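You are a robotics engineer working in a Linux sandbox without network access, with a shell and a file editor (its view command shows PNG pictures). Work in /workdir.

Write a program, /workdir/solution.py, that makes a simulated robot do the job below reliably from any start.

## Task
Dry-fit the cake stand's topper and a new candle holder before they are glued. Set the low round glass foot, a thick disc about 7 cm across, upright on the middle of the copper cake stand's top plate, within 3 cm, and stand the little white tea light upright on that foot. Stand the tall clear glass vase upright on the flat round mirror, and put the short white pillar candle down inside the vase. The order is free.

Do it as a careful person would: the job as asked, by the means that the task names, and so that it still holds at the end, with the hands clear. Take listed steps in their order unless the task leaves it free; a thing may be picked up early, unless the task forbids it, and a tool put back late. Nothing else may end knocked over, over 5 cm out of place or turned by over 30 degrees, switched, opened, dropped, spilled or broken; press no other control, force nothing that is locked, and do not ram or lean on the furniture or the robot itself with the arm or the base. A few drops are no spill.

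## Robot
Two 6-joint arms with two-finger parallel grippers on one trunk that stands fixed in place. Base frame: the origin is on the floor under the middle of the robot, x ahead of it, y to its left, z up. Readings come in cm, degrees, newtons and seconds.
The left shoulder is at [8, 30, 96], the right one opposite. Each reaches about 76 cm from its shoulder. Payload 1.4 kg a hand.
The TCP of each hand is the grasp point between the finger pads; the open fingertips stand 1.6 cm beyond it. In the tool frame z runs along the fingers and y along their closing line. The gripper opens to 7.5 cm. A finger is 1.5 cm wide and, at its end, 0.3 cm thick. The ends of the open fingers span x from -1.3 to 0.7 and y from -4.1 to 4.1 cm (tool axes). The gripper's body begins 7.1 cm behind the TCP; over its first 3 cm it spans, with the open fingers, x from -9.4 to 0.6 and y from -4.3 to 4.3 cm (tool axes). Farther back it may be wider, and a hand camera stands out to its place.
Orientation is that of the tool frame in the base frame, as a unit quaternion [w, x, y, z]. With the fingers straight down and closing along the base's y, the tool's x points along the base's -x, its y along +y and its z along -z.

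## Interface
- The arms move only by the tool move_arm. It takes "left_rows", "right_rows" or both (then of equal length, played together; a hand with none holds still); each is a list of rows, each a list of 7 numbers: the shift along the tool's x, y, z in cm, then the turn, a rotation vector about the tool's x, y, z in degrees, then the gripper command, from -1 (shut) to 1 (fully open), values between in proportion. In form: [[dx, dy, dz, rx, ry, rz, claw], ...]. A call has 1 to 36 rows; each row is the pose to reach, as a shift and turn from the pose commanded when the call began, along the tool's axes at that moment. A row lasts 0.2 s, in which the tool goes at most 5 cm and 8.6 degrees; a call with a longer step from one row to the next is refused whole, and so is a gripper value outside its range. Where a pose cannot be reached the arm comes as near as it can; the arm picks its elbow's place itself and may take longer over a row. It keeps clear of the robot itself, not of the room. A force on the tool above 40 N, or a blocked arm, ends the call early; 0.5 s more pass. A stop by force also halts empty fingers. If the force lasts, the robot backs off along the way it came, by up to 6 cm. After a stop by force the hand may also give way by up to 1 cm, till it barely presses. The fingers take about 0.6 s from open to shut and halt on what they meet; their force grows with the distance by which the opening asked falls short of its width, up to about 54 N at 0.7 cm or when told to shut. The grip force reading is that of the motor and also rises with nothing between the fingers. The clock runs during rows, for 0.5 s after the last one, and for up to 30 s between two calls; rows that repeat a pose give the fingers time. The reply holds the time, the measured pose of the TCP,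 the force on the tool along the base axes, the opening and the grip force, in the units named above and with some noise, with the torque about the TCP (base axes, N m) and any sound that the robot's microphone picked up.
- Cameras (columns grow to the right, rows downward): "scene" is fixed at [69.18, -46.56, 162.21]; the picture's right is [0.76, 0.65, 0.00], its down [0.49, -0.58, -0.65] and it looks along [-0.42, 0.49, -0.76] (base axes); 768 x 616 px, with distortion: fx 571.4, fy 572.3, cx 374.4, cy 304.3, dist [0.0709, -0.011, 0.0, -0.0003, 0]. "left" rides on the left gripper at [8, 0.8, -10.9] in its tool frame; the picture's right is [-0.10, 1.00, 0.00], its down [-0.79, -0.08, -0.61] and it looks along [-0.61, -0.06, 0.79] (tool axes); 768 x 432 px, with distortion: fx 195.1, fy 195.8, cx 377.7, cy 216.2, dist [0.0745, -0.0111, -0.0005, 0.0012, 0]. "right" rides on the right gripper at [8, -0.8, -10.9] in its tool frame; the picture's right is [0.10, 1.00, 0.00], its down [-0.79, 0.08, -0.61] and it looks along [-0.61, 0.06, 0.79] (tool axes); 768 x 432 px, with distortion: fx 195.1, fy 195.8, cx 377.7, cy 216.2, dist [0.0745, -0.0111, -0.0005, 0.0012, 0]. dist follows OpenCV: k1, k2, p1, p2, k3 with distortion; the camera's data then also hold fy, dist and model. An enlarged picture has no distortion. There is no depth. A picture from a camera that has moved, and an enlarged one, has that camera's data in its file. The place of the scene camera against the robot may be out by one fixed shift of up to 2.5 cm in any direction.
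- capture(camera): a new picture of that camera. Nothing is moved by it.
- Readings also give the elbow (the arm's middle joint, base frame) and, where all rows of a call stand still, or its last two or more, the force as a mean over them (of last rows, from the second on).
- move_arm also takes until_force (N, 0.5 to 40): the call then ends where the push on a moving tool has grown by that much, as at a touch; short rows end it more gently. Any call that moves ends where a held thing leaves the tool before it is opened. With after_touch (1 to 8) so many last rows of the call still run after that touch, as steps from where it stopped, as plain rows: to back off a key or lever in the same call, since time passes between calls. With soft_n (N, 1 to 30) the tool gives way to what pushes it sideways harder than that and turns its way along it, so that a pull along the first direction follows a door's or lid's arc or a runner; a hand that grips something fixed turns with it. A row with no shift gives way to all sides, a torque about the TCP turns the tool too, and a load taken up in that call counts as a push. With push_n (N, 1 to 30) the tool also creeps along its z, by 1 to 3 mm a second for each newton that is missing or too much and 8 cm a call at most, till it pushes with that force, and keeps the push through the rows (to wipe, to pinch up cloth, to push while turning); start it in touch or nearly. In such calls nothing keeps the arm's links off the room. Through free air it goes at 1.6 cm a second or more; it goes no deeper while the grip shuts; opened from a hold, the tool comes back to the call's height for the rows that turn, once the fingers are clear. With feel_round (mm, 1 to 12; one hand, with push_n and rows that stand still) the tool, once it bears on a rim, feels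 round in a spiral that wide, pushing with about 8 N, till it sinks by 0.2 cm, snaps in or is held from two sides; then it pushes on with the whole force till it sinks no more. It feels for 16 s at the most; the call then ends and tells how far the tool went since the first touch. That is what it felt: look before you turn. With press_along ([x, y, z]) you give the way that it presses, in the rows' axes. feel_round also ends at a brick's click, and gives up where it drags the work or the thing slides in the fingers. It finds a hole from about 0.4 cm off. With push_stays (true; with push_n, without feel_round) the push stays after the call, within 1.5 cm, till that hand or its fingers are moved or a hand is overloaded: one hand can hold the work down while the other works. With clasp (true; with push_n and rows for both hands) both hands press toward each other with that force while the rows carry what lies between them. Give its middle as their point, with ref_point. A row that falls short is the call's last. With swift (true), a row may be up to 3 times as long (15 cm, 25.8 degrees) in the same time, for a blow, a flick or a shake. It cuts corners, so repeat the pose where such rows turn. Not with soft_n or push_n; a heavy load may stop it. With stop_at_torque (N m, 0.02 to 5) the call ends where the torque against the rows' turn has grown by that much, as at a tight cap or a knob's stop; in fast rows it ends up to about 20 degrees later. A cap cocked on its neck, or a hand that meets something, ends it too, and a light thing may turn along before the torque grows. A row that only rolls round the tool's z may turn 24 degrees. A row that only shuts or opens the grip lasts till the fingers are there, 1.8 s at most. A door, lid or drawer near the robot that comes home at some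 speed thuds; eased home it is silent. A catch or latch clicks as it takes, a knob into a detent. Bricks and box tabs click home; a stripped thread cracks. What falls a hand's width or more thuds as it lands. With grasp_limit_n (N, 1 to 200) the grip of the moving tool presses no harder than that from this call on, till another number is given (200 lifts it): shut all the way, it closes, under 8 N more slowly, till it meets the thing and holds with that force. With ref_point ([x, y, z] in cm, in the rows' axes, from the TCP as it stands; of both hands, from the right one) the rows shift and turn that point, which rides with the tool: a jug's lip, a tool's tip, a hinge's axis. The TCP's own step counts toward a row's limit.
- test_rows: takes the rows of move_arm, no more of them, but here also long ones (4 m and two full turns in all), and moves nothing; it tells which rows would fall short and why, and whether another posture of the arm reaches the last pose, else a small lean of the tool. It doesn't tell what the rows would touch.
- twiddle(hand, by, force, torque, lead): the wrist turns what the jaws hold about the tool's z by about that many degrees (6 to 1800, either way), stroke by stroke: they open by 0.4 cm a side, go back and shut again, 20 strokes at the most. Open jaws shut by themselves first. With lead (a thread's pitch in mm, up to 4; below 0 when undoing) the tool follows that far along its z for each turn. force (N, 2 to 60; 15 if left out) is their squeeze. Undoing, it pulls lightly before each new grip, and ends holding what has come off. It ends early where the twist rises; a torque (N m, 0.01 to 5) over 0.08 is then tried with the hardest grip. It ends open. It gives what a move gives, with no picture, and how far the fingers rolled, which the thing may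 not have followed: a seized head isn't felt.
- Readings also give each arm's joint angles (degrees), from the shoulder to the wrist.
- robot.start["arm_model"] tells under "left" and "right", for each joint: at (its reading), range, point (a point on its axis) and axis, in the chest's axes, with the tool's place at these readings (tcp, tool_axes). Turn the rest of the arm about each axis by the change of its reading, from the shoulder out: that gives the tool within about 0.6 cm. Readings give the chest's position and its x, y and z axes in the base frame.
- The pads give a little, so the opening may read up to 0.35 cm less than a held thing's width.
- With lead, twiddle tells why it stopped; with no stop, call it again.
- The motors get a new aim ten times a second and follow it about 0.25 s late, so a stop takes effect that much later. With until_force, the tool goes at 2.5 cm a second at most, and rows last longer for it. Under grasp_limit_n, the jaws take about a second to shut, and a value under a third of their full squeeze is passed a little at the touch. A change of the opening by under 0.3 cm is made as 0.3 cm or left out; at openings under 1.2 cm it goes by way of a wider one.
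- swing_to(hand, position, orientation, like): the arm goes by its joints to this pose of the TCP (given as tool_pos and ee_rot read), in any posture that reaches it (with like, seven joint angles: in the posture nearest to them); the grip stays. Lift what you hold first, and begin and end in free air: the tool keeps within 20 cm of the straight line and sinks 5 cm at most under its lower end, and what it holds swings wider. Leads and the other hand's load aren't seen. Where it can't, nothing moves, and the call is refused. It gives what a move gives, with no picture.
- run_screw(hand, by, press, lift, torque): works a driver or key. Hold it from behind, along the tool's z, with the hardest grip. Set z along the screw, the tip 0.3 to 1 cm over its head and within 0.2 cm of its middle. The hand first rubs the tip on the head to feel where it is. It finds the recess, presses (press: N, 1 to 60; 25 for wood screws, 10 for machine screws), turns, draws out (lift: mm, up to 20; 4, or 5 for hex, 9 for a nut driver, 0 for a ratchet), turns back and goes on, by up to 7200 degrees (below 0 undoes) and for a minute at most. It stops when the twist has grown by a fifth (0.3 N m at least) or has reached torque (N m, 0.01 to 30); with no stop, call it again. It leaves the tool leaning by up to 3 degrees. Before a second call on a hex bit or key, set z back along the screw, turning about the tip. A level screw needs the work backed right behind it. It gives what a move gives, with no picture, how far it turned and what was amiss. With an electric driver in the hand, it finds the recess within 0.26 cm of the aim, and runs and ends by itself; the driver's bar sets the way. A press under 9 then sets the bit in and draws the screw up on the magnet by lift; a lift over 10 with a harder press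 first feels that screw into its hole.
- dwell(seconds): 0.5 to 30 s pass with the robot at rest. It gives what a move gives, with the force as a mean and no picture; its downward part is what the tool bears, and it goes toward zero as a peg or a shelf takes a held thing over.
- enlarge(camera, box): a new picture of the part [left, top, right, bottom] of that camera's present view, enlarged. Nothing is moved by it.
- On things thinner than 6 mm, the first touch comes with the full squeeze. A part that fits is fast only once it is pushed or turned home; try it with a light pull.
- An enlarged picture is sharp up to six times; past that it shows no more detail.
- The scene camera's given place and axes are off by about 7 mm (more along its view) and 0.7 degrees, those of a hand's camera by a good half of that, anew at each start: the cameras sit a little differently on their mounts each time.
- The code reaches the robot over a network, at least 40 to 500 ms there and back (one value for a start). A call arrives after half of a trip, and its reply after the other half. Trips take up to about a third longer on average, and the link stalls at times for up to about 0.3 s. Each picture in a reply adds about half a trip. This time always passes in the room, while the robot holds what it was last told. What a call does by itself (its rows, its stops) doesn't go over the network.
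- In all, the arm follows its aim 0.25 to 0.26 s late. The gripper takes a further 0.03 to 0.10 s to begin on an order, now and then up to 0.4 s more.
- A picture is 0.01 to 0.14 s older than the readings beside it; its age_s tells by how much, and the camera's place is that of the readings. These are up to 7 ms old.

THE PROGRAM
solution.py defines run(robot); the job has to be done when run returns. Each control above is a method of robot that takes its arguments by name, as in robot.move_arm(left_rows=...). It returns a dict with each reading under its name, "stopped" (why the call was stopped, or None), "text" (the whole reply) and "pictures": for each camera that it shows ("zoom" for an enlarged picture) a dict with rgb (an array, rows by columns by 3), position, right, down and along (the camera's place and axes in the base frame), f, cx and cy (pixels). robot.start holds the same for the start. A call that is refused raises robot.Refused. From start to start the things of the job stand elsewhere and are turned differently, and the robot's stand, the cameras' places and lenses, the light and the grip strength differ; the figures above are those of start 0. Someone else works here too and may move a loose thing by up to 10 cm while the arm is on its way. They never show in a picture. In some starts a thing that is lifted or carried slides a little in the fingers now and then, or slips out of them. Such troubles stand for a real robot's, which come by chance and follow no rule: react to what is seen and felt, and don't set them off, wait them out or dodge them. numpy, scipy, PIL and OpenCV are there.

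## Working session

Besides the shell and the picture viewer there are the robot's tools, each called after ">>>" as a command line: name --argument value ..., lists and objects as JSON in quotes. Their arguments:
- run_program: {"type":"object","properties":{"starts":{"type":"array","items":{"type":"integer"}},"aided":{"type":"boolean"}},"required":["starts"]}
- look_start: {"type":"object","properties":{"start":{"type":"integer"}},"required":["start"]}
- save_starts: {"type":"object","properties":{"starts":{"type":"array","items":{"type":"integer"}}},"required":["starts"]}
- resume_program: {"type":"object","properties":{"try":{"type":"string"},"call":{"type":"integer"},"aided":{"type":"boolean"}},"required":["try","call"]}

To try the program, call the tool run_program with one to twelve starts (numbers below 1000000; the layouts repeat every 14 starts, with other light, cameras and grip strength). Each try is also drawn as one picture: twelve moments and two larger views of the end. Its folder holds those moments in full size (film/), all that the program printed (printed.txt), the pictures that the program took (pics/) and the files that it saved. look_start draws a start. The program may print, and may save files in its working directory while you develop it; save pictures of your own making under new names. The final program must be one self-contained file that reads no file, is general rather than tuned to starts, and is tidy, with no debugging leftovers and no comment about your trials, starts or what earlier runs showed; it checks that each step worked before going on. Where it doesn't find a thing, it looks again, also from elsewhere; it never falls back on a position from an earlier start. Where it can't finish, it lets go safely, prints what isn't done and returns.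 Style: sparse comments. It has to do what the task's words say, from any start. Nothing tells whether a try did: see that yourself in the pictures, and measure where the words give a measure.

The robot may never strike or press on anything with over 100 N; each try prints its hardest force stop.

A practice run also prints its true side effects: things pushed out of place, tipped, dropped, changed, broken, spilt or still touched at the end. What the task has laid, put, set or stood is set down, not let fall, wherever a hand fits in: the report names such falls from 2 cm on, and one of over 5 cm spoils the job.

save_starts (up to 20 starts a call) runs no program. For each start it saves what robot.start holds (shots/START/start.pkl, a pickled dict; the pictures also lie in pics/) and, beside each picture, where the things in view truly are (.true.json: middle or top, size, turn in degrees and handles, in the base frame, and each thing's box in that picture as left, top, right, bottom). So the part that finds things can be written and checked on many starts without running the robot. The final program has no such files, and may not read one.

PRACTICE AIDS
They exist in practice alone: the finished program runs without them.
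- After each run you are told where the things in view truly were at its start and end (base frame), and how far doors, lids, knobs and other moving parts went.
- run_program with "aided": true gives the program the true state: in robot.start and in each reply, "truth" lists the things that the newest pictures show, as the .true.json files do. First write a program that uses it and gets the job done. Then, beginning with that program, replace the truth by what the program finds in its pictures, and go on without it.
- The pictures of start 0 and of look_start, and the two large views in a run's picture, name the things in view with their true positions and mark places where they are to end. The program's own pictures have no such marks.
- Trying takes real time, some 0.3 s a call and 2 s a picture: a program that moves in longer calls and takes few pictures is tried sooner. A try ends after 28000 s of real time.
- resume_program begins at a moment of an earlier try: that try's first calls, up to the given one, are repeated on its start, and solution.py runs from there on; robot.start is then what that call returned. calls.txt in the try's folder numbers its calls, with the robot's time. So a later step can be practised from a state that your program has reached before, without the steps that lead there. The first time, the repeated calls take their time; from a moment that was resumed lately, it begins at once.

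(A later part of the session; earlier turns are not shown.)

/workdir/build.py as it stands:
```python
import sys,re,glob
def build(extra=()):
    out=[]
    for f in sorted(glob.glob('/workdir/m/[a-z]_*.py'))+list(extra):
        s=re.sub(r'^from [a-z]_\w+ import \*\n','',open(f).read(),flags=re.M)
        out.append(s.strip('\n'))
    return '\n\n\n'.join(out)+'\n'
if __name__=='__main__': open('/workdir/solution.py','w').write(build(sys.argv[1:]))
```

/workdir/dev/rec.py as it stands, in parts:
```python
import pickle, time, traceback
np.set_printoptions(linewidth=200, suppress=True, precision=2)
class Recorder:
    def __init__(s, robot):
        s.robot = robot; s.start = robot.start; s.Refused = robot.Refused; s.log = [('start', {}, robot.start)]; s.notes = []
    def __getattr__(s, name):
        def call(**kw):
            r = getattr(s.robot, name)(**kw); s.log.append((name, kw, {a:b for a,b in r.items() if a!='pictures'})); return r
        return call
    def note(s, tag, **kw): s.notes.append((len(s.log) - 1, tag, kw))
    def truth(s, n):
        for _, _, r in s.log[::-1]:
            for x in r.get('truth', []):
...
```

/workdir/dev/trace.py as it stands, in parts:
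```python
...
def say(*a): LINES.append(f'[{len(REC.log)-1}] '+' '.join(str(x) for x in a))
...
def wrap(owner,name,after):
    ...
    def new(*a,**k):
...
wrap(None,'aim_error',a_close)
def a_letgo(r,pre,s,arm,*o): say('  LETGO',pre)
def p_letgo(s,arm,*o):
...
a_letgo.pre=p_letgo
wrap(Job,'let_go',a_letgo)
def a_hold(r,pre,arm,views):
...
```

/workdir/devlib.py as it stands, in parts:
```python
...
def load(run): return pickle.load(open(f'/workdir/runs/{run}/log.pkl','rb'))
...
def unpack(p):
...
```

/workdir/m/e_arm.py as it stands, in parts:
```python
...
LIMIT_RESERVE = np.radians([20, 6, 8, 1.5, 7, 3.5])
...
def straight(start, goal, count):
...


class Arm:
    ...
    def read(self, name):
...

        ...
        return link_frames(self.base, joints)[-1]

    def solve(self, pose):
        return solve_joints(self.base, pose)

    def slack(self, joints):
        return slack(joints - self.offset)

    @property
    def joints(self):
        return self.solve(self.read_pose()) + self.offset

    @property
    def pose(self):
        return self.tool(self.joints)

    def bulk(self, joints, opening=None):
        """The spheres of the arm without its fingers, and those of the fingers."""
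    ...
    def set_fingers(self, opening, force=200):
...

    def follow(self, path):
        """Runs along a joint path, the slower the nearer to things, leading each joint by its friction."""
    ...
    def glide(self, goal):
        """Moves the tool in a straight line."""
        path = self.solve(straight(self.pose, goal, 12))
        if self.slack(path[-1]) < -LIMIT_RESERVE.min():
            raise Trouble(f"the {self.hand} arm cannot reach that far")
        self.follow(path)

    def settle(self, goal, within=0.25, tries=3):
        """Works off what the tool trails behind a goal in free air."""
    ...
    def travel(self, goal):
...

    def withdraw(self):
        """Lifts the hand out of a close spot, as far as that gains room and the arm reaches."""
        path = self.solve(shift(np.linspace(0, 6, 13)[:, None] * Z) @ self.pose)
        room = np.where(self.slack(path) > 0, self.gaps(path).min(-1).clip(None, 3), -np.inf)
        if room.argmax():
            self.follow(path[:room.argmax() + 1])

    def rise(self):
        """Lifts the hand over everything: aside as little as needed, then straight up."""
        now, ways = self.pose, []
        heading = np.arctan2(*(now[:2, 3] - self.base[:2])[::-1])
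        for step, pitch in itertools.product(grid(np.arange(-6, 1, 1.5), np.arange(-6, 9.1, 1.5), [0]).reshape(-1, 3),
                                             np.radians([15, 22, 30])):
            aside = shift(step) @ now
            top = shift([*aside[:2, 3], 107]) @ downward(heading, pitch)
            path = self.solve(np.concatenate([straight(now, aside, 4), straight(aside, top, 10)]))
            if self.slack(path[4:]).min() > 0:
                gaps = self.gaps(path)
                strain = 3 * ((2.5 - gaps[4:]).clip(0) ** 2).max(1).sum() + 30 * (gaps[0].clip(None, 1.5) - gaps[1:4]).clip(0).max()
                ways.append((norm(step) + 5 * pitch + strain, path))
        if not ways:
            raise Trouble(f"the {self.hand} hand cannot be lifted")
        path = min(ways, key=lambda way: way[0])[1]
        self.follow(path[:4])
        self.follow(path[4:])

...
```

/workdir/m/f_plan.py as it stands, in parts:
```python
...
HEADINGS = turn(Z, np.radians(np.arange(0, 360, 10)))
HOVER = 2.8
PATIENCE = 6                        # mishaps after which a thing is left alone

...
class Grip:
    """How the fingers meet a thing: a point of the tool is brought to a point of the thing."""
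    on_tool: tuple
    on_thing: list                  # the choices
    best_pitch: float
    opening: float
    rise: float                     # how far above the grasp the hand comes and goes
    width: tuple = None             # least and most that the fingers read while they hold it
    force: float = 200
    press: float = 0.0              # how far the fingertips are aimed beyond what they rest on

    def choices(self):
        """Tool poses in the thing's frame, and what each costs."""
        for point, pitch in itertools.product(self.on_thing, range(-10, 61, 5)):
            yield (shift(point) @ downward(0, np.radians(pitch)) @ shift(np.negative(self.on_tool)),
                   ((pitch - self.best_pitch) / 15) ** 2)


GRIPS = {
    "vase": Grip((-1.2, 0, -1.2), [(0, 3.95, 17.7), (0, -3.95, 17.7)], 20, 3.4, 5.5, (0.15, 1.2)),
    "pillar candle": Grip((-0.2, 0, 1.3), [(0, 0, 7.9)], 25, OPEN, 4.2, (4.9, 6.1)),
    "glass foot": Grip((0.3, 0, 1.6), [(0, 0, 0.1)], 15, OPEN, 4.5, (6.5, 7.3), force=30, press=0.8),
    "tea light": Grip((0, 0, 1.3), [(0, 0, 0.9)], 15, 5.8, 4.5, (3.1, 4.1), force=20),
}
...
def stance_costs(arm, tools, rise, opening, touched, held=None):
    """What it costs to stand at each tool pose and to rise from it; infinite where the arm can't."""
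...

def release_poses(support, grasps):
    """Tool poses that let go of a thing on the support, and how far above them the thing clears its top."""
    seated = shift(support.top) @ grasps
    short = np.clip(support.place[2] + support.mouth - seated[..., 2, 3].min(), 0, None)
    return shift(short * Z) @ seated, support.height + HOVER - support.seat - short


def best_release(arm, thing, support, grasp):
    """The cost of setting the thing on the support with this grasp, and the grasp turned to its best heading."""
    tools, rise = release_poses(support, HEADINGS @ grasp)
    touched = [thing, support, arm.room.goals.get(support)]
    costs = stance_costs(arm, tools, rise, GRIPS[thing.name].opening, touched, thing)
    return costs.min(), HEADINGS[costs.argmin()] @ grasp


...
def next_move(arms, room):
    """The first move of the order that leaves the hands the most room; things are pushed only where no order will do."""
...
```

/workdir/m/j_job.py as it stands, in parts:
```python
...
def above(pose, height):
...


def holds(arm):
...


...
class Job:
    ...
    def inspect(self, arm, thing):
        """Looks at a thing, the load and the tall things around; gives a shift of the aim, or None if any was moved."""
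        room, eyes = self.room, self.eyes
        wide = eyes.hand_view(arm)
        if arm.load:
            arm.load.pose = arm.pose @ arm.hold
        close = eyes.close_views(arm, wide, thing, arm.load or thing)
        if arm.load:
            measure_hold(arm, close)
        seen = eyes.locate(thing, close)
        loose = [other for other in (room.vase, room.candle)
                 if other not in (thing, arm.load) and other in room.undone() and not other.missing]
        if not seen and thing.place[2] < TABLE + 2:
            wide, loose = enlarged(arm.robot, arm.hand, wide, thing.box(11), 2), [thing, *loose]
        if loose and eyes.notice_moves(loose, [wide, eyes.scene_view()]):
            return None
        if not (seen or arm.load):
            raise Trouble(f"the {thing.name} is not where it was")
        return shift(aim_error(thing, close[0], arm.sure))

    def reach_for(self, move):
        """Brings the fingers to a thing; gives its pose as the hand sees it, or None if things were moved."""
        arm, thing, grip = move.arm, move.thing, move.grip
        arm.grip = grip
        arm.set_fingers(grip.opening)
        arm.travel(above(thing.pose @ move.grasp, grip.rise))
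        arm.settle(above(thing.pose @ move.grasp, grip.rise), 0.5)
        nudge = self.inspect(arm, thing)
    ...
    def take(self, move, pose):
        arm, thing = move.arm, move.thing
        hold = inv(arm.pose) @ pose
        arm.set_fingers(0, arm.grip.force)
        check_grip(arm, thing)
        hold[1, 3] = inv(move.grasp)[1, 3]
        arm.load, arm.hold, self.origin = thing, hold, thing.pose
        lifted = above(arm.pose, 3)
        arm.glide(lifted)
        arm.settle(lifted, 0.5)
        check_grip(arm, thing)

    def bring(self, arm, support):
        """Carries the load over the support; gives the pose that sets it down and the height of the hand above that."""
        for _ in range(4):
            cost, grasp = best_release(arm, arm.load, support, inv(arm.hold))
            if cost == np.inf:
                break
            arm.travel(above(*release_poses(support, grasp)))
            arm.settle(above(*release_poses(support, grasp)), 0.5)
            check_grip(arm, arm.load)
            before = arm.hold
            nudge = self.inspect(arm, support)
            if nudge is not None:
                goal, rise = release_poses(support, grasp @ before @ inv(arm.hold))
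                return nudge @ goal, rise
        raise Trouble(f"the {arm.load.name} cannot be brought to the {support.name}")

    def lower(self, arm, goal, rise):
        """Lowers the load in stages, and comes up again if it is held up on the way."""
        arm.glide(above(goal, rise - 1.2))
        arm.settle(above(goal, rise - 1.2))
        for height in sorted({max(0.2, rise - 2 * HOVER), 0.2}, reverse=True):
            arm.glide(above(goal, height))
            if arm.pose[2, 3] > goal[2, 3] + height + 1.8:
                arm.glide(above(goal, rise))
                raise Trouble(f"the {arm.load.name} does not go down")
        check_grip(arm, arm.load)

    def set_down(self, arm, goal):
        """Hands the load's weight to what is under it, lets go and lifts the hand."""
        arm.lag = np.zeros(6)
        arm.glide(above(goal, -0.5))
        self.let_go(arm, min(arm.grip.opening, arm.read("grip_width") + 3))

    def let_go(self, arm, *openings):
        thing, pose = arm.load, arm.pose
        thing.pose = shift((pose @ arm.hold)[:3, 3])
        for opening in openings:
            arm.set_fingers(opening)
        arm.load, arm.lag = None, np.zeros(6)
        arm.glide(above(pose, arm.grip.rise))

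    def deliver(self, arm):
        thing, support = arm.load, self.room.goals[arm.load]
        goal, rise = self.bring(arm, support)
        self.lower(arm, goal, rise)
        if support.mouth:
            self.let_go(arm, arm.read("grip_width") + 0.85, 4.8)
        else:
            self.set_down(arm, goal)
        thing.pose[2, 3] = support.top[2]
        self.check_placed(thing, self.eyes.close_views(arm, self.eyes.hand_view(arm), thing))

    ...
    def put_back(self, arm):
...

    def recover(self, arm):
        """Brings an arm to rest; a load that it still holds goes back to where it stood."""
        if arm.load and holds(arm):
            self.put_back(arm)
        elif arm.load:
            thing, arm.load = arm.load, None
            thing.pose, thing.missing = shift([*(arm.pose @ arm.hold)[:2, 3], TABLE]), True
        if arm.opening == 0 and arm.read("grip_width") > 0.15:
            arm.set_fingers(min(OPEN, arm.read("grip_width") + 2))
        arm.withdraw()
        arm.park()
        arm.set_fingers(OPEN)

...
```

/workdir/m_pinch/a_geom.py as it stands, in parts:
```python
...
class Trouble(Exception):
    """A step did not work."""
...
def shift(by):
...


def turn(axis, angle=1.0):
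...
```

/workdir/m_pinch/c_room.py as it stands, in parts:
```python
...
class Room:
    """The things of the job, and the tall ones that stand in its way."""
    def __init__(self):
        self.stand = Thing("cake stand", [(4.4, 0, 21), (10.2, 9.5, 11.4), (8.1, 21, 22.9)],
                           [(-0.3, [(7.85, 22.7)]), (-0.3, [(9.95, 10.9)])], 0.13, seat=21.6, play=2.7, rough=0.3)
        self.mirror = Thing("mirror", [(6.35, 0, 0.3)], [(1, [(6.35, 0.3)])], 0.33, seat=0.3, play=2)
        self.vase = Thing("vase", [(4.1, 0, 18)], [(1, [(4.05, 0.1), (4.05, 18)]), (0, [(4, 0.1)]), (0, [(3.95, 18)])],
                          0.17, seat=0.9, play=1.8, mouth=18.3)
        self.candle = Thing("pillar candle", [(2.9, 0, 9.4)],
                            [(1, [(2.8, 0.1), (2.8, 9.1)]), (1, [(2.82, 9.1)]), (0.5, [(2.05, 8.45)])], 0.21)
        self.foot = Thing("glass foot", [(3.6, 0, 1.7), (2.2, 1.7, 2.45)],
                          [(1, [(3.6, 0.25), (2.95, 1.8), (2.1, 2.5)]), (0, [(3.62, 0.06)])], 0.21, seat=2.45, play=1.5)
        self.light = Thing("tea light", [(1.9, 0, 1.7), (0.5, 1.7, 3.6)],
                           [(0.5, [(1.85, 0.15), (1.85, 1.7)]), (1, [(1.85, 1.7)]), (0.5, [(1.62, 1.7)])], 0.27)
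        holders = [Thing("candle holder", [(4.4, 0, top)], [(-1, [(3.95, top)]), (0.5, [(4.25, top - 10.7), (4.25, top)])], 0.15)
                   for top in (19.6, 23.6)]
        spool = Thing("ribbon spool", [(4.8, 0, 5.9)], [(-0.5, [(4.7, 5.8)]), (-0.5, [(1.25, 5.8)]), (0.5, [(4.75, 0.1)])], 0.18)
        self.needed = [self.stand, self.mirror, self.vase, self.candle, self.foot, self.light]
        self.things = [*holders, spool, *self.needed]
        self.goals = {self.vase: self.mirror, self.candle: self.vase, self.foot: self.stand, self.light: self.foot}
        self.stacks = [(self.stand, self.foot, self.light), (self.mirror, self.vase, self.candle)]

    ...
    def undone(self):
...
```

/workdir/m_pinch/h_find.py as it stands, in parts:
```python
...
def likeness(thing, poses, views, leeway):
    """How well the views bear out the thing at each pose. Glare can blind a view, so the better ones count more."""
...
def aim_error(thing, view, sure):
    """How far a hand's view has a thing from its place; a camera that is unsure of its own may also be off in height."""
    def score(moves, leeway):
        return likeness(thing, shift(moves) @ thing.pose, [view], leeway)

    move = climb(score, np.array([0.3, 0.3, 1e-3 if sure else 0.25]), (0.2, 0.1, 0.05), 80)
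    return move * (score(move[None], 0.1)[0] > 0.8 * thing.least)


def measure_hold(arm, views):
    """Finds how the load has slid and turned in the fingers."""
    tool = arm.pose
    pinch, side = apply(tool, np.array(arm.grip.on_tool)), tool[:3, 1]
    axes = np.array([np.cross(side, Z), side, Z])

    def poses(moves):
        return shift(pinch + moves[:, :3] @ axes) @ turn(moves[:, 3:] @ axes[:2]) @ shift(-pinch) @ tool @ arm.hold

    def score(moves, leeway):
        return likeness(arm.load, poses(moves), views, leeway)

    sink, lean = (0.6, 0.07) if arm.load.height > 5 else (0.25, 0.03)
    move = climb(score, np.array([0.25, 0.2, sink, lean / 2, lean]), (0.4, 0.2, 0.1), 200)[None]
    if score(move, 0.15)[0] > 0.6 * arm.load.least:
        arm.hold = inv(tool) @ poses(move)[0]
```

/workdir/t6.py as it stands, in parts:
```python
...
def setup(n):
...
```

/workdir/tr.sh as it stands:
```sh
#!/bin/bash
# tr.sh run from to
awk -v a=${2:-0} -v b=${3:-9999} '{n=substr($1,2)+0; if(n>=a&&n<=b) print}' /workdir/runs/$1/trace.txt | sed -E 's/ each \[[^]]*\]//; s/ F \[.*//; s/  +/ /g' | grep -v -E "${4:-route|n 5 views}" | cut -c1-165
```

View /workdir/v/a.png

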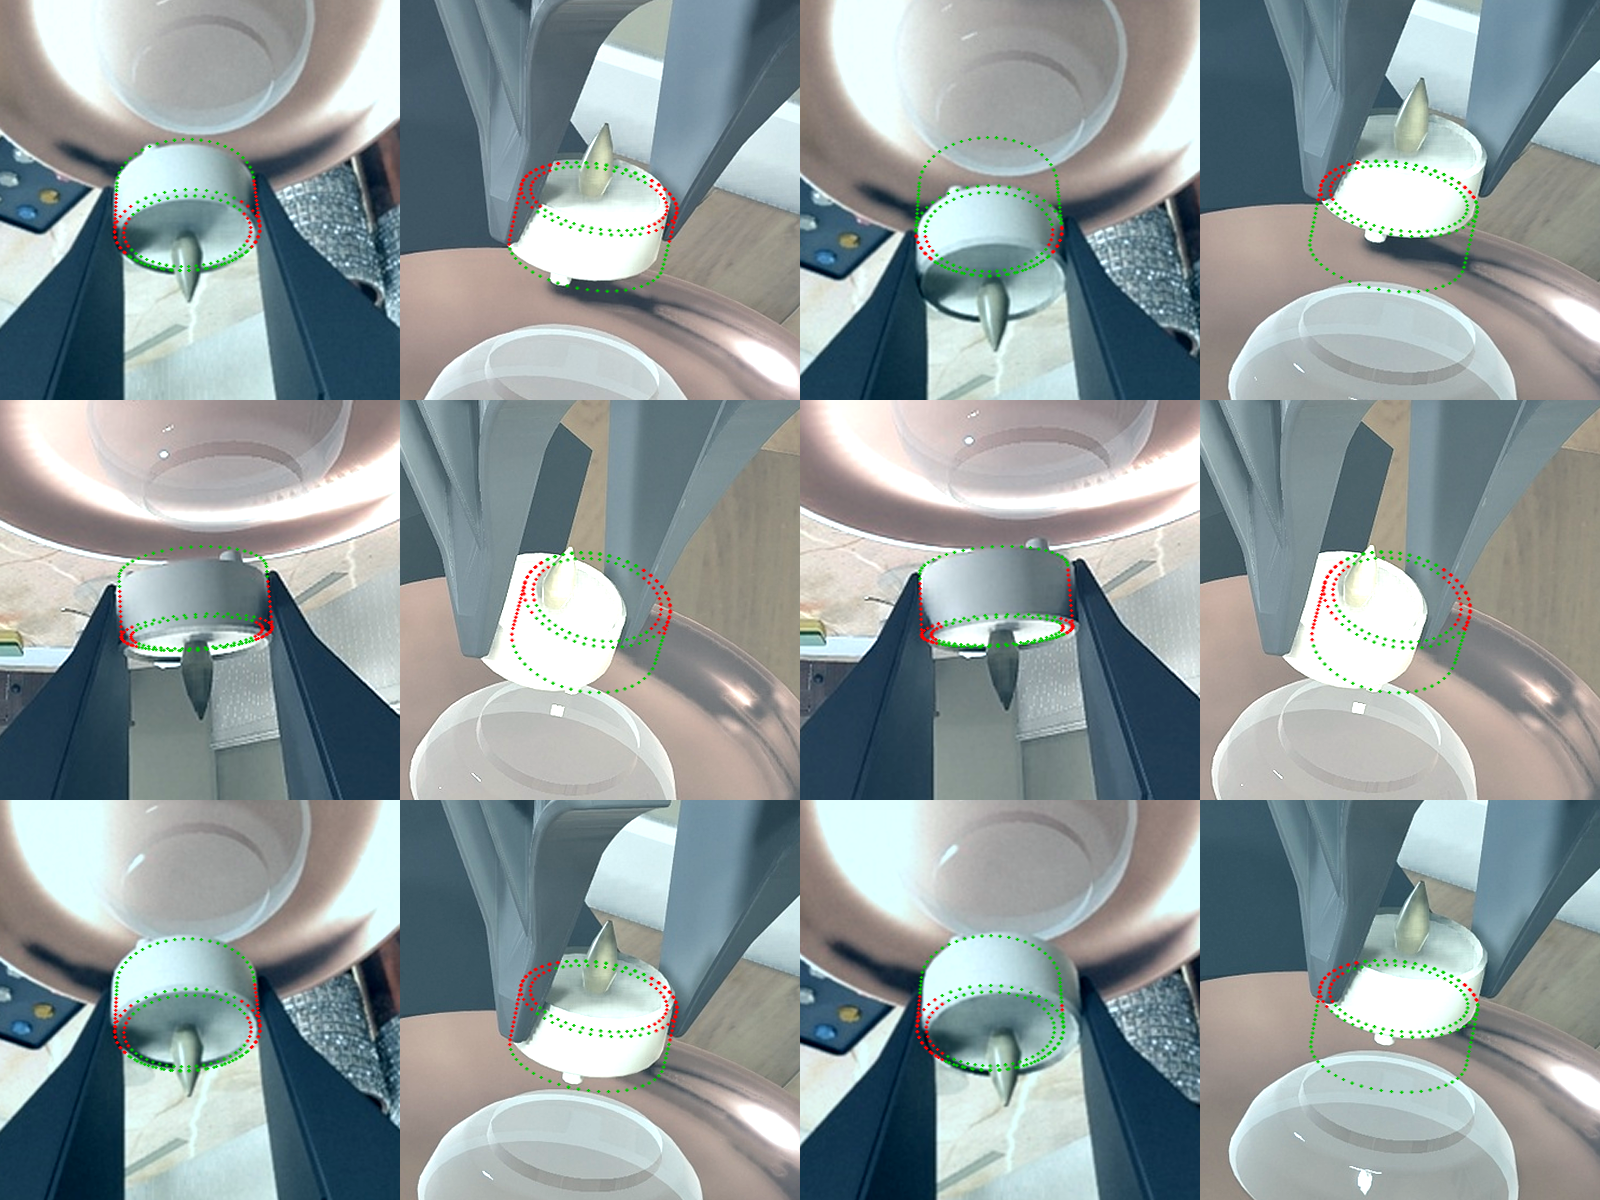

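```bash
cd /workdir && cat > t15.py <<'E'
from devlib import *
from i_eyes import *
import glob,types
room=Room(); by={t.name:t for t in room.things}
for run in sorted(glob.glob('runs/02[3-9]*')):
  try: log,notes=load(run[5:])
  except Exception: continue
  for i,t,k in notes:
    if t=='hold' and k['thing']==sys.argv[1] and k['truth'][0] is not None:
        vs=[unpack(v) for v in k['views']]; th=by[k['thing']]; out=[]; B=k['tool']@k['before']
        for V in (vs,vs[:1]):
            arm=types.SimpleNamespace(pose=k['tool'],grip=GRIPS[th.name],hold=k['before'].copy(),load=th); measure_hold(arm,V); A=k['tool']@arm.hold
            out+=[(A-B)[:3,3],'t%.0f'%np.degrees(np.arccos(min(1,A[2,2]))),'%.2f'%likeness(th,A[None],vs[:1],.15)[0]]
        print(run[5:],'true dz %.2f'%(k['truth'][0][2]-B[2,3]),'t',k['truth'][1],*out)
E
(python3 t15.py 'tea light' > o1 & python3 t15.py 'glass foot' > o2; wait); cat o1; echo; cat o2
```

```text
023_start0 true dz 0.30 t 1 [-0.06 -0.04  0.18] t3 0.37 [ 0.29 -0.17 -0.05] t2 0.40
023_start1 true dz 0.11 t 1 [-0.1   0.01  0.14] t1 0.37 [ 0.25 -0.14 -0.12] t1 0.32
023_start3 true dz 0.43 t 1 [0.01 0.07 0.04] t3 0.27 [ 0.31 -0.11 -0.24] t1 0.30
023_start4 true dz 0.52 t 0 [ 0.19 -0.02  0.15] t3 0.52 [0.12 0.03 0.18] t3 0.52
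024_start10 true dz 0.04 t 1 [-0.04 -0.01  0.03] t2 0.39 [ 0.17 -0.1  -0.13] t2 0.37
024_start12 true dz 0.28 t 0 [ 0.   -0.02  0.14] t2 0.36 [ 0.28 -0.13 -0.05] t2 0.38
024_start13 true dz -0.00 t 1 [ 0.2  -0.08 -0.02] t0 0.28 [ 0.35 -0.17 -0.15] t1 0.29
024_start5 true dz 0.14 t 1 [ 0.14 -0.15 -0.27] t1 0.36 [ 0.16 -0.17 -0.28] t1 0.37
024_start6 true dz 0.11 t 1 [-0.17  0.11  0.01] t2 0.25 [0.21 0.43 0.15] t1 0.28
024_start7 true dz 0.03 t 1 [ 0.19 -0.05 -0.04] t1 0.33 [ 0.25 -0.03 -0.08] t1 0.33
025_start9 true dz 0.12 t 1 [-0.34  0.21  0.05] t2 0.48 [ 0.12 -0.05 -0.18] t1 0.49
027_start7 true dz 0.18 t 2 [-0.14 -0.06 -1.31] t1 0.15 [ 0.15 -0.03 -0.07] t1 0.32
028_start11 true dz 0.16 t 1 [-0.16  0.01  0.03] t1 0.30 [ 0.23 -0.09 -0.32] t0 0.29
028_start3 true dz -0.40 t 2 [ 0.13 -0.15  0.18] t1 0.37 [ 0.15 -0.14  0.18] t1 0.37
028_start7 true dz 0.15 t 0 [ 0.69 -0.17 -0.67] t2 0.20 [-0.13 -0.01 -0.05] t1 0.31
028_start8 true dz -0.15 t 1 [ 0.16 -0.15 -0.2 ] t2 0.49 [ 0.14 -0.13 -0.19] t2 0.49

023_start0 true dz 0.43 t 0 [-0.33 -0.04  0.03] t1 0.16 [ 0.01 -0.13 -0.13] t1 0.20
023_start1 true dz 0.01 t 1 [-0.06 -0.08 -0.2 ] t1 0.23 [ 0.11 -0.1  -0.2 ] t1 0.27
023_start3 true dz -0.23 t 0 [ 0.    0.04 -0.38] t2 0.34 [ 0.05  0.02 -0.44] t3 0.36
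023_start4 true dz -0.47 t 2 [-0.04 -0.09 -0.11] t1 0.40 [ 0.08  0.15 -0.19] t0 0.41
024_start10 true dz 0.12 t 1 [-0.16 -0.26  0.06] t1 0.21 [ 0.17 -0.12 -0.08] t0 0.32
024_start12 true dz 0.14 t 1 [-0.28  0.04 -0.13] t2 0.16 [ 0.02 -0.03 -0.22] t2 0.24
024_start13 true dz -0.10 t 1 [-0.14 -0.08 -0.23] t1 0.15 [ 0.01 -0.05 -0.11] t3 0.27
024_start5 true dz -0.11 t 1 [ 0.05 -0.13 -0.13] t1 0.17 [ 0.   -0.09 -0.22] t3 0.22
024_start6 true dz -0.62 t 8 [ 0.09  0.08 -0.88] t2 0.42 [ 0.09  0.07 -0.86] t1 0.41
024_start7 true dz -0.08 t 1 [ 0.3  -0.05 -0.14] t0 0.37 [ 0.31 -0.05 -0.14] t0 0.37
025_start9 true dz -0.10 t 0 [-0.05 -0.05 -0.1 ] t1 0.20 [ 0.09 -0.06 -0.11] t2 0.24
027_start7 true dz -0.14 t 1 [ 0.27 -0.13 -0.18] t2 0.40 [ 0.15 -0.07 -0.15] t1 0.40
028_start11 true dz 0.14 t 0 [ 0.04 -0.11 -0.16] t2 0.19 [ 0.18 -0.11 -0.14] t1 0.23
028_start3 true dz 0.23 t 1 [-0.15 -0.26 -0.02] t2 0.08 [ 0.11 -0.03 -0.37] t4 0.13
028_start7 true dz -0.04 t 0 [ 0.01 -0.15 -0.1 ] t1 0.28 [-0.07 -0.   -0.13] t3 0.40
028_start8 true dz -0.23 t 2 [ 0.03 -0.19 -0.52] t2 0.16 [ 0.02 -0.05 -0.47] t1 0.22
```

```bash
cd /workdir && python3 - <<'E'
def sub(p,*pairs):
    s=open(p).read()
    for a,b in pairs:
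        assert s.count(a)==1,(p,a,s.count(a)); s=s.replace(a,b)
    open(p,'w').write(s)
sub('m/h_find.py',('''    def score(moves, leeway):
        return likeness(arm.load, poses(moves), views, leeway)

    sink, lean = (0.6, 0.07) if arm.load.height > 5 else (0.25, 0.03)
''','''    def score(moves, leeway):
        return likeness(arm.load, poses(moves), views if tall else views[:1], leeway)

    tall = arm.load.height > 5
    sink, lean = (0.6, 0.07) if tall else (0.25, 0.03)
'''),('"""Finds how the load has slid and turned in the fingers."""','"""Finds how the load has slid and turned in the fingers; a low one shows best in the hand\'s own view, the first."""'))
sub('m/c_room.py',('mouth=18.3','mouth=18.5'))
s=open('m/e_arm.py').read(); a=s.index('    def withdraw'); b=s.index('    def rise')
s=s[:a]+'''    def withdraw(self):
        """Lifts the hand out of a close spot, as far as that gains room and the arm reaches."""
        path = self.reach(shift(np.linspace(0, 14, 29)[:, None] * Z) @ self.pose)
        gaps = self.gaps(path)
        free = (gaps > gaps[0].clip(None, 0.5) - 0.1).all(1) & (self.slack(path) > -LIMIT_RESERVE.min())
        last = np.where(np.logical_and.accumulate(free), gaps.min(1).clip(None, 3), -np.inf).argmax()
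        if last:
            self.follow(path[:last + 1])

'''+s[b:]
open('m/e_arm.py','w').write(s)
sub('m/e_arm.py',('''    @property
    def joints(self):''','''    def reach(self, poses):
        """Joint angles for the poses; where one is out of reach, the fingers lean as little as will do."""
        joints = self.solve(poses[:, None] @ turn(Y, np.radians(sorted(range(-10, 11), key=abs))))
        return joints[np.arange(len(poses)), self.slack(joints).clip(None, -0.7 * LIMIT_RESERVE.min()).argmax(1)]

    @property
    def joints(self):'''),("path = self.solve(straight(self.pose, goal, 12))","path = self.reach(straight(self.pose, goal, 12))"))
sub('m/f_plan.py',("HOVER = 2.8\n",""),
('''    force: float = 200
''','''    force: float = 200
    hover: float = 2.8              # the room under the load: more than it can slide down in the fingers
'''),("5.5, (0.15, 1.2)),","5.5, (0.15, 1.2), hover=4.2),"),
("def release_poses(support, grasps):","def release_poses(support, grip, grasps):"),("support.height + HOVER -","support.height + grip.hover -"),
('''    tools, rise = release_poses(support, HEADINGS @ grasp)
    touched = [thing, support, arm.room.goals.get(support)]
    costs = stance_costs(arm, tools, rise, GRIPS[thing.name].opening, touched, thing)
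''','''    grip, touched = GRIPS[thing.name], [thing, support, arm.room.goals.get(support)]
    costs = stance_costs(arm, *release_poses(support, grip, HEADINGS @ grasp), grip.opening, touched, thing)
'''))
sub('m/j_job.py',("lifted = above(arm.pose, 3)","lifted = above(arm.pose, arm.grip.hover + 0.2)"),
('''            arm.travel(above(*release_poses(support, grasp)))
            arm.settle(above(*release_poses(support, grasp)), 0.5)
''','''            over = above(*release_poses(support, arm.grip, grasp))
            arm.travel(over)
            arm.settle(over, 0.5)
'''),("release_poses(support, grasp @ before","release_poses(support, arm.grip, grasp @ before"),
("rise - 2 * HOVER","rise - 2 * arm.grip.hover"),
('''        self.let_go(arm, min(arm.grip.opening, arm.read("grip_width") + 3))

    def let_go(self, arm, *openings):
        thing, pose = arm.load, arm.pose
        thing.pose = shift((pose @ arm.hold)[:3, 3])
        for opening in openings:
            arm.set_fingers(opening)
        arm.load, arm.lag = None, np.zeros(6)
        arm.glide(above(pose, arm.grip.rise))
''','''        pose = arm.pose
        arm.set_fingers(min(arm.grip.opening, arm.read("grip_width") + 3))
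        self.leave(arm, pose)

    def let_down(self, arm):
        """Opens a little in the vase's mouth and feels that the load is gone; fingers that jam there try higher up."""
        for _ in range(4):
            pose = arm.pose
            arm.set_fingers(arm.read("grip_width") + 0.85)
            arm.set_fingers(arm.grip.width[0] - 0.3)
            if not holds(arm):
                return self.leave(arm, pose)
            arm.set_fingers(0)
            arm.glide(above(pose, 0.6))
            arm.settle(above(pose, 0.6))
        raise Trouble(f"the {arm.load.name} does not leave the fingers")

    def leave(self, arm, pose):
        arm.load.pose = shift((pose @ arm.hold)[:3, 3])
        arm.load, arm.lag = None, np.zeros(6)
        arm.glide(above(pose, arm.grip.rise))
'''),('''            self.let_go(arm, arm.read("grip_width") + 0.85, 4.8)
''','''            self.let_down(arm)
'''),('''        if arm.load and holds(arm):
            self.put_back(arm)''','''        if arm.load and holds(arm):
            arm.withdraw()
            self.put_back(arm)'''),
('if arm.opening == 0 and arm.read("grip_width") > 0.15:','if arm.read("grip_width") > arm.opening + 0.3:'))
sub('dev/trace.py',("def a_letgo(r,pre,s,arm,*o): say('  LETGO',pre)","def a_letgo(r,pre,s,arm,*o): say('  LETGO',pre)"),("wrap(Job,'let_go',a_letgo)","wrap(Job,'leave',a_letgo)"))
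E
cat > t16.py <<'E'
from t6 import *
for n in range(14):
    room,arms=setup(n); out=[]
    while room.undone():
        m=next_move(arms,room); out.append(f'{m.thing.name[-6:]} {m.arm.hand[0] if m.arm else "X"} {m.cost:.1f} p{np.degrees(-np.arcsin(m.grasp[2,0])):.0f}'); m.thing.pose=shift(room.goals[m.thing].top)
    print(n,' | '.join(out))
E
python3 t16.py
```

```text
0 s foot l 3.2 p20 |  light l 0.5 p15 | vase r 0.0 p20 | candle l 1.0 p40
1 s foot l 4.9 p15 |  light l 2.1 p15 | vase r 0.0 p20 | candle r 1.0 p40
2 s foot l 0.6 p20 |  light l 0.0 p15 | vase r 0.0 p20 | candle r 1.0 p40
3 s foot l 11.3 p10 |  light l 0.0 p15 | vase r 0.0 p20 | candle l 0.6 p35
4 s foot l 11.1 p10 |  light l 0.4 p15 | vase r 0.0 p20 | candle r 0.3 p25
5 s foot l 10.8 p25 |  light l 0.1 p20 | vase r 0.4 p25 | candle l 2.0 p45
6 s foot l 10.8 p-10 |  light l 0.0 p15 | vase r 0.0 p20 | candle l 1.4 p40
7 vase r 0.1 p25 | s foot l 10.0 p35 |  light l 0.1 p20 | candle l 5.1 p55
8 s foot l 11.2 p30 |  light l 0.1 p20 | vase r 1.4 p35 | candle l 2.1 p45
9 s foot l 5.5 p20 |  light l 0.0 p15 | vase r 0.0 p20 | candle r 0.2 p25
10 s foot l 8.7 p35 |  light l 0.0 p15 | vase r 0.0 p20 | candle r 0.8 p35
11 s foot l 2.4 p10 |  light l 0.0 p15 | vase r 0.0 p20 | candle l 0.7 p35
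12 s foot l 9.2 p15 |  light l 0.5 p15 | vase r 0.0 p20 | candle l 0.6 p35
13 s foot l 11.6 p25 |  light l 3.3 p20 | vase r 0.0 p20 | candle l 3.9 p50
```

```bash
cd /workdir && cat > dev/jam.py <<'E'
_ri=Room.__init__
def _jam(s): _ri(s); s.vase.mouth=17.6
Room.__init__=_jam
E
python3 build.py dev/jam.py dev/rec.py dev/trace.py && python3 -m pyflakes solution.py 2>/dev/null | head
```

```text
(no output)
```

>>> run_program --starts '[3,7]' --aided true

```text
start 3: the program ran to its end; ended at 476 s after 394 calls; force stops 0; side effects: none; picture: runs/029_start3/film.png
truly, at the start (base frame, cm): glass foot middle [53.0, 13.0, 77.2], turned 138.0 degrees; cake stand's top plate top [38.3, 20.3, 97.6], turned -45.0 degrees; tea light middle [35.2, 1.0, 77.8], turned 164.0 degrees; glass foot's top top [53.0, 13.0, 78.5], turned 138.0 degrees; glass vase middle [53.1, -26.9, 85.0], turned 52.0 degrees; round mirror top [42.4, -7.1, 76.3], turned -45.0 degrees; short pillar candle middle [58.7, 2.1, 80.7], turned -45.0 degrees; cake stand middle [38.4, 20.1, 87.5], turned -45.0 degrees; loaded glue stick middle [46.7, 35.7, 77.6], slid to 0.0 (shut 0.0, open 9.6); glue gun switch middle [50.2, 37.4, 79.0], slid to 0.6 (shut 0.0, open 0.6); glue gun middle [55.2, 39.2, 77.3], turned -9.0 degrees; glue gun trigger middle [53.2, 38.8, 77.3], turned to -0.0 degrees (shut 0.0, open 17.0); wire stand middle [59.3, 35.8, 77.4], turned to -0.0 degrees (shut 0.0, open 75.0); short candle holder middle [64.5, 27.9, 85.8], turned -25.0 degrees; bead trim middle [41.9, 7.0, 77.2]; tall candle holder middle [65.1, 36.9, 87.8], turned -5.0 degrees
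truly, at the end (base frame, cm): glass foot middle [38.4, 20.3, 98.9], turned -176.0 degrees; cake stand's top plate top [38.4, 20.3, 97.6], turned -45.0 degrees; tea light middle [37.9, 20.4, 101.9], turned -176.0 degrees; glass foot's top top [38.4, 20.3, 100.1], turned -176.0 degrees; glass vase middle [42.6, -6.9, 85.3], turned 78.0 degrees; short pillar candle middle [42.7, -7.2, 81.9], turned -86.0 degrees; cake stand middle [38.4, 20.1, 87.5], turned -45.0 degrees; loaded glue stick middle [47.0, 35.9, 77.6], slid to 0.0 (shut 0.0, open 9.6); glue gun middle [55.3, 39.6, 77.3], turned -7.0 degrees; glue gun trigger middle [53.4, 39.1, 77.3], turned to -0.0 degrees (shut 0.0, open 17.0)
truly, parts that move: loaded glue stick slides from 0 (shut) to 96 (open) mm: 0 at the start, 0 to 0 on the way, 0 at the end; glue gun switch slides from 0 (shut) to 6 (open) mm: 6 at the start, 6 to 6 on the way, 6 at the end; glue gun trigger turns from 0 (shut) to 17 (open) degrees: -0 at the start, -0 to -0 on the way, -0 at the end; wire stand turns from 0 (shut) to 75 (open) degrees: -0 at the start, -0 to -0 on the way, -0 at the end
there is no free way for the left arm

start 7: the program ran to its end; ended at 1443 s after 1482 calls; force stops 0; side effects: vase foot tipped; vase foot was dropped, not set down; glass foot was let fall 20 cm into its place; picture: runs/029_start7/film.png
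truly, at the start (base frame, cm): glass foot middle [63.4, 19.2, 77.2], turned 71.0 degrees; cake stand's top plate top [45.4, 27.4, 97.6], turned -45.0 degrees; tea light middle [32.7, -1.6, 77.8], turned 7.0 degrees; glass foot's top top [63.4, 19.2, 78.5], turned 71.0 degrees; glass vase middle [52.9, -18.8, 85.0], turned 28.0 degrees; round mirror top [49.5, 0.0, 76.3], turned -45.0 degrees; short pillar candle middle [69.9, 0.4, 80.7], turned -138.0 degrees; cake stand middle [45.5, 27.2, 87.5], turned -45.0 degrees; loaded glue stick middle [53.8, 42.8, 77.6], slid to 0.0 (shut 0.0, open 9.6); glue gun middle [62.3, 46.3, 77.3], turned -9.0 degrees; glue gun trigger middle [60.3, 45.8, 77.3], turned to -0.0 degrees (shut 0.0, open 17.0); wire stand middle [66.4, 42.8, 77.4], turned to -0.0 degrees (shut 0.0, open 75.0); bead trim middle [48.9, 14.1, 77.2]; round mirror middle [49.5, 0.0, 76.1], turned -45.0 degrees; tall candle holder middle [72.1, 44.0, 87.8], turned -5.0 degrees; short candle holder middle [71.5, 35.0, 85.8], turned -25.0 degrees
truly, at the end (base frame, cm): glass foot middle [51.1, 32.6, 77.2], turned -60.0 degrees; cake stand's top plate top [45.4, 27.4, 97.6], turned -45.0 degrees; tea light middle [32.7, -1.6, 77.8], turned 7.0 degrees; glass foot's top top [51.1, 32.6, 76.0], turned -60.0 degrees; glass vase middle [49.6, -0.1, 85.3], turned 56.0 degrees; round mirror top [49.5, 0.0, 76.3], turned -45.0 degrees; short pillar candle middle [49.6, -0.3, 81.9], turned -138.0 degrees; cake stand middle [45.5, 27.2, 87.5], turned -45.0 degrees; loaded glue stick middle [53.8, 42.8, 77.6], slid to 0.0 (shut 0.0, open 9.6)
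truly, parts that move: loaded glue stick slides from 0 (shut) to 96 (open) mm: 0 at the start, 0 to 0 on the way, 0 at the end; glue gun trigger turns from 0 (shut) to 17 (open) degrees: -0 at the start, -0 to -0 on the way, -0 at the end; wire stand turns from 0 (shut) to 75 (open) degrees: -0 at the start, -0 to -0 on the way, -0 at the end; glue gun switch slides from 0 (shut) to 6 (open) mm: 6 at the start, 6 to 6 on the way, 6 at the end
the left arm was stopped
not seen: glass foot
not seen: glass foot
not seen: glass foot
not seen: glass foot
not seen: glass foot
not seen: glass foot
not seen: glass foot
not seen: glass foot
not seen: glass foot
not seen: glass foot
not seen: glass foot
not done: the glass foot is not seen on the cake stand
not done: the tea light is not seen on the glass foot
```

```bash
cd /workdir && ./tr.sh 029_start7 80 175 'n 5 views|tie|sight' | cut -c1-200 | tail -32; python3 t14.py '029*' | cut -c1-250; python3 - <<'E'
from devlib import *
log,notes=load('029_start7')
for i in range(120,160):
    n,k,r=log[i]
    if n=='move_arm':
        h='left' if 'left_rows' in k else 'right'
        print(i,h,len(k[h+'_rows']),r['time'],r[h+'_tool_pos'],r[h+'_grip_width'],r[h+'_grip_force'],[(x.get('centre'),x.get('tilt')) for x in r.get('truth',[]) if x['name'] in('glass foot',) and 'centre' in x],r['stopped'] or '')
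E
```

```text
[112] aim mirror True [0.02 0.12 0. ]
[113] glide err [-0.14 -0.17 0.14] z 95.6
[116] settle err [0.15 0.06 0.58] rot 1.0
[117] glide err [0.07 0.01 0.3 ] z 92.8
[118] glide err [-0.2 -0.08 0.72] z 92.1
[119] fingers (3.4,) 3.36 0.0 moved [-0.04 0.04 -0.01] 
[120] glide err [-0.06 -0.07 0.06] z 98.3
[120] LETGO vase off [-0.1 0.2 -0. ] tilt 0
[124] MOVE glass foot left cost 9.7 pitch 35 head 40 
[124] route right gaps 2.5 2.5 11.2
[126] fingers (7.5,) 7.45 0.0 moved [ 0. -0.06 -0.02] 
[126] route left gaps 11.2 1.9 1.9
[127] settle err [ 0.08 -0.05 0.32] rot 0.6
[138] aim glass foot True [-0.02 0.02 0. ]
[139] glide err [-0.1 -0.03 -0.36] z 80.9
[141] settle err [-0.04 -0. -0.22] rot 0.2
[142] glide err [-0.03 0.07 0.83] z 76.8
[143] fingers (0, 30) 7.03 27.4 moved [ 0.15 -0.06 -0.01] 
[144] glide err [-0.54 0.16 -1.21] z 80.6
[145] settle err [-0.04 -0.03 0.01] rot 0.0
[145] route left gaps 2.0 2.0 2.8
[146] TROUBLE the left arm was stopped | stopped in row 21 (left hand): the held thing left the tool; the commanded pose is now the measured one 167.1 ('glass foot',
[147] fingers (7.5,) 7.5 0.1 moved [-0.08 0.03 -0.04] 
[148] fingers (3.99,) 4.0 0.2 moved [ 0.04 0.06 -0.01] 
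[148] route left gaps 5.5 4.4 11.2
[150] fingers (7.5,) 7.5 0.0 moved [-0.13 -0.04 -0.04] 
[150] route right gaps 11.2 11.2 11.2
[156] route right gaps 11.2 11.0 11.0
[162] route right gaps 10.9 10.7 10.7
[168] route right gaps 10.7 10.6 10.6
[174] route right gaps 10.6 10.6 11.2
[175] route left gaps 11.2 7.2 9.2
029_start3 376 glass vase 2s:0.3/0.3 4s:0.3/0.6 
029_start7 97 glass vase 2s:3.1/0.1 4s:3.8/0.3 4s:4.2/0.2 8s:4.5/0.5 12s:3.2/0.7 13s:2.6/0.8 14s:2.9/0.8 15s:3.7/0.7 17s:0.6/0.7 19s:0.3/0.7 
029_start7 143 glass foot 2s:1.6/0.2 4s:2.8/0.2 SLIP 10s
120 right 10 130.1 [46.21, 2.47, 98.41] 3.36 0.0 [([63.4, 19.2, 77.2], 0)] 
125 right 26 137.1 [22.34, -50.19, 107.07] 3.36 0.0 [([63.4, 19.2, 77.2], 0)] 
126 left 2 138.0 [23.37, 49.54, 107.21] 7.45 0.0 [([63.4, 19.2, 77.2], 0)] 
127 left 34 145.7 [63.46, 18.29, 82.68] 7.45 0.0 [([63.4, 19.2, 77.2], 0)] 
139 left 6 150.1 [62.89, 18.56, 80.6] 7.45 0.0 [([63.4, 19.2, 77.2], 0)] 
140 left 5 151.7 [63.02, 18.5, 81.25] 7.45 0.1 [([63.4, 19.2, 77.2], 0)] 
141 left 5 153.2 [62.95, 18.58, 80.74] 7.45 0.1 [([63.4, 19.2, 77.2], 0)] 
142 left 9 155.6 [62.96, 18.65, 77.7] 7.44 0.1 [([63.4, 19.2, 77.2], 0)] 
143 left 2 156.8 [63.11, 18.59, 77.69] 7.03 27.4 [([63.6, 19.1, 77.2], 0)] 
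144 left 9 159.1 [62.57, 18.76, 79.47] 7.03 27.5 [([63.0, 19.3, 78.8], 2)] 
145 left 6 160.9 [63.06, 18.56, 80.7] 7.03 27.1 [([63.5, 19.1, 80.0], 0)] 
146 left 31 167.1 [54.5, 15.93, 104.4] 1.99 0.1 [([51.1, 32.6, 77.2], 180)] stopped in row 21 (left hand): the held thing left the tool; the commanded pose is now the measured one
147 right 2 168.4 [22.26, -50.16, 107.03] 7.5 0.1 [([51.1, 32.6, 77.2], 180)] 
148 left 2 169.6 [54.54, 15.99, 104.39] 4.0 0.2 [([51.1, 32.6, 77.2], 180)] 
149 left 19 174.0 [23.55, 49.64, 107.31] 4.0 0.1 [([51.1, 32.6, 77.2], 180)] 
150 left 2 175.1 [23.42, 49.6, 107.27] 7.5 0.0 [([51.1, 32.6, 77.2], 180)] 
151 right 20 179.7 [40.38, -26.33, 107.01] 7.5 0.0 [([51.1, 32.6, 77.2], 180)] 
157 right 10 183.2 [38.65, -9.9, 105.05] 7.5 0.1 [([51.1, 32.6, 77.2], 180)] 
```

```bash
cd /workdir && ./tr.sh 029_start3 80 400 'n 5 views|tie|sight|settle' | grep -v "route right gaps \(1[01]\|[89]\)\|route left gaps \(1[01]\|[6-9]\)" | cut -c1-200 | head -90
```

```text
[80] MOVE glass foot left cost 10.6 pitch 5 head 30 
[82] fingers (7.5,) 7.5 0.0 moved [-0.08 -0.03 -0.07] 
[98] MOVE glass foot right cost 42.6 pitch 21 head 30 SLIDE [4.6 3.86 0. ] lean 69
[98] route left gaps 1.1 1.1 11.2
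[101] fingers (0,) 0.0 40.8 moved [ 0.08 -0.04 0.11] 
[114] aim glass foot False [-0.35 0.47 0.29]
[115] glide err [ 0.05 -0.09 0.21] z 80.1
[116] glide err [-0.05 -0.07 0.15] z 78.3
[117] glide err [0.1 0.09 0.83] z 78.3
[122] MOVE glass foot left cost 31.9 pitch 21 head -20 SLIDE [ 2.68 -2.25 0. ] lean 69
[122] route right gaps 0.5 0.5 11.2
[125] fingers (0,) 0.0 40.1 moved [-0.1 -0.22 -0.07] 
[137] aim glass foot False [0. 0. 0.]
[138] glide err [-0.09 -0.05 -0.1 ] z 79.8
[139] glide err [ 0.23 -0.06 0.94] z 78.0
[140] glide err [ 0.03 -0.02 0.91] z 78.0
[145] MOVE glass foot left cost 12.3 pitch 5 head -50 
[146] fingers (7.5,) 7.48 0.0 moved [-0.07 -0.48 1.63] 
[146] TROUBLE there is no free way for the left arm | None 185.8 ('glass foot', [54.9, 21.6, 77.2], 0)
[147] fingers (7.5,) 7.5 0.0 moved [-0.08 -0.09 -0.12] 
[147] route left gaps -0.5 -0.5 11.2
[149] fingers (7.5,) 7.5 0.1 moved [-0.03 -0.04 -0.01] 
[206] MOVE glass foot left cost 30.0 pitch 0 head -80 SLIDE [ 1.04 -5.91 0. ] lean 0
[207] fingers (0,) 0.0 38.9 moved [-0.14 0.06 -0.03] 
[220] aim glass foot True [-0. 0.01 -0. ]
[221] glide err [-0.01 -0.15 0.09] z 80.8
[222] glide err [ 0.19 -0.14 0.95] z 79.0
[223] glide err [0.24 0.84 0.99] z 79.0
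[228] MOVE glass foot left cost 10.3 pitch 5 head -60 
[229] fingers (7.5,) 7.45 0.0 moved [0.05 0.03 0.63] 
[229] route left gaps 0.8 0.8 1.2
[241] aim glass foot True [-0. -0.01 -0. ]
[242] glide err [-0.06 -0.12 0.14] z 81.0
[243] glide err [ 0.05 -0.11 0.49] z 76.9
[244] fingers (0, 30) 7.03 27.3 moved [-0.02 0.01 -0.01] 
[245] glide err [-0.32 0.1 -0.92] z 80.4
[246] route left gaps 0.9 0.9 2.5
[252] hold glass foot [-0.15 0.03 -0.44] [0.41 0.2 ] at [ 37.83 20.42 101.12] tilt 2.1 true [ 38.4 20.6 101.38] 0 w 7.03
[259] aim cake stand True [ 0.31 0.03 -0. ]
[260] glide err [-0.14 -0.1 0.02] z 102.4
[261] glide err [-0.17 -0.12 -0.01] z 99.7
[262] glide err [-0.1 -0.05 0.4 ] z 99.0
[263] fingers (7.5,) 7.5 0.0 moved [ 0.08 -0.01 -0. ] 
[264] glide err [-0.05 0.08 -0.13] z 103.9
[264] LETGO glass foot off [0. 0. 0.08] tilt 0
[268] MOVE tea light left cost 0.0 pitch 15 head -40 
[269] fingers (5.8,) 5.8 0.0 moved [ 0.03 -0.03 0.1 ] 
[269] route left gaps 1.9 1.9 2.7
[281] aim tea light True [ 0.08 0. -0. ]
[282] glide err [ 0.06 -0.06 0.11] z 81.4
[283] glide err [ 0.01 -0. 0. ] z 78.2
[284] fingers (0, 20) 3.64 16.6 moved [-0.05 0.03 -0.11] 
[285] glide err [-0.08 0.16 -0.36] z 81.0
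[285] route left gaps 2.5 2.5 2.8
[290] hold tea light [ 0.19 -0.07 -0.24] [ 0.3 -0.04] at [ 38.01 19.43 102.01] tilt 0.9 true [ 38.2 19.6 102.7] 0 w 3.64
[297] aim glass foot True [-0.18 0.25 -0. ]
[298] glide err [ 0. 0.01 -0.05] z 104.0
[299] glide err [-0.05 0.03 -0.05] z 102.6
[300] glide err [-0.04 0.03 -0.02] z 101.9
[301] fingers (5.8,) 5.84 0.1 moved [ 0. -0. -0.03] 
[302] glide err [-0. -0.02 -0.14] z 106.4
[302] LETGO tea light off [-0.5 0.1 -0.03] tilt 0
[306] MOVE vase right cost 0.0 pitch 20 head 10 
[306] route left gaps 2.1 2.1 11.2
[308] fingers (3.4,) 3.41 0.1 moved [-0.19 0.09 -0.03] 
[320] aim vase True [ 0.04 0.04 -0. ]
[321] glide err [-0.03 -0. -0.2 ] z 96.2
[322] glide err [-0.14 0.02 -0.13] z 92.2
[323] fingers (0, 200) 0.55 56.5 moved [-0.08 0.07 -0.02] 
[324] glide err [-0.68 0.08 -1.13] z 96.4
[326] route right gaps 3.9 3.9 4.2
[331] hold vase [ 0.18 -0.96 0.64] [0.22 0.09] at [41.86 -8.29 81.01] tilt 3.5 true [42.1 -7.6 80.6] 4 w 0.55
[338] aim mirror True [ 0.06 0.06 -0. ]
[339] glide err [-0.04 -0.24 0.04] z 94.9
[341] glide err [-0.09 0.04 0.26] z 92.1
[342] glide err [-0.12 -0.02 0.82] z 91.4
[343] fingers (3.4,) 3.35 0.0 moved [-0.03 0.01 -0.54] 
[344] glide err [-0. -0.01 -0.26] z 97.7
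[344] LETGO vase off [ 0.2 0.3 -0. ] tilt 0
[348] MOVE pillar candle left cost 0.5 pitch 35 head -10 
[348] route right gaps 1.6 1.6 11.2
[350] fingers (7.5,) 7.5 0.0 moved [-0.03 0.14 0.13] 
[355] aim pillar candle True [-0.34 0.22 -0. ]
[356] glide err [-0.11 0.02 -0.43] z 87.9
[358] glide err [ 0.2 -0.05 0.74] z 84.9
[361] fingers (0, 200) 5.41 55.8 moved [-0.02 0.1 0.08] 
[362] glide err [-0.64 0.35 -1.36] z 87.6
[364] route left gaps 2.9 2.8 2.8
[369] hold pillar candle [ 0.34 -0.41 -0.17] [0.48 0.43] at [42.27 -6.79 96.9 ] tilt 1.6 true [42.7 -6.7 97. ] 1 w 5.41
[369] aim vase True [-0.06 0.23 -0. ]
```

```bash
cd /workdir && cat > mkreplay.py <<'E'
from devlib import *
run,a,b,force=sys.argv[1],int(sys.argv[2]),int(sys.argv[3]),float(sys.argv[4]); chunk=int(sys.argv[5]) if len(sys.argv)>5 else 0
log,_=load(run); calls=[]
for n,k,r in log[a:b+1]:
    if n!='move_arm': continue
    k=dict(k)
    if 'grasp_limit_n' in k: k['grasp_limit_n']=force
    calls.append(k)
open('solution.py','w').write(f'''CALLS={calls!r}
def run(robot):
    for k in CALLS:
        r=robot.move_arm(**k); h='left' if 'left_rows' in k else 'right'
        print(r['time'],r[h+'_tool_pos'],r[h+'_grip_width'],r[h+'_grip_force'],[(x.get('centre'),x.get('tilt')) for x in r.get('truth',[]) if x['name']=='glass foot'],r['stopped'] or '')
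        if r['stopped']: break
    for i in range(6):
        r=robot.dwell(seconds=2); print(r['time'],r[h+'_grip_width'],[(x.get('centre'),x.get('tilt')) for x in r.get('truth',[]) if x['name']=='glass foot'])
''')
E
python3 mkreplay.py 029_start7 143 146 10; sed -n '140,148p' runs/029_start7/calls.txt | cut -c1-150
```

```text
140 151.7 s move_arm
141 153.2 s move_arm
142 155.6 s move_arm
143 156.8 s move_arm
144 159.1 s move_arm
145 160.9 s move_arm
146 167.1 s move_arm
147 168.4 s move_arm
148 169.6 s move_arm
```

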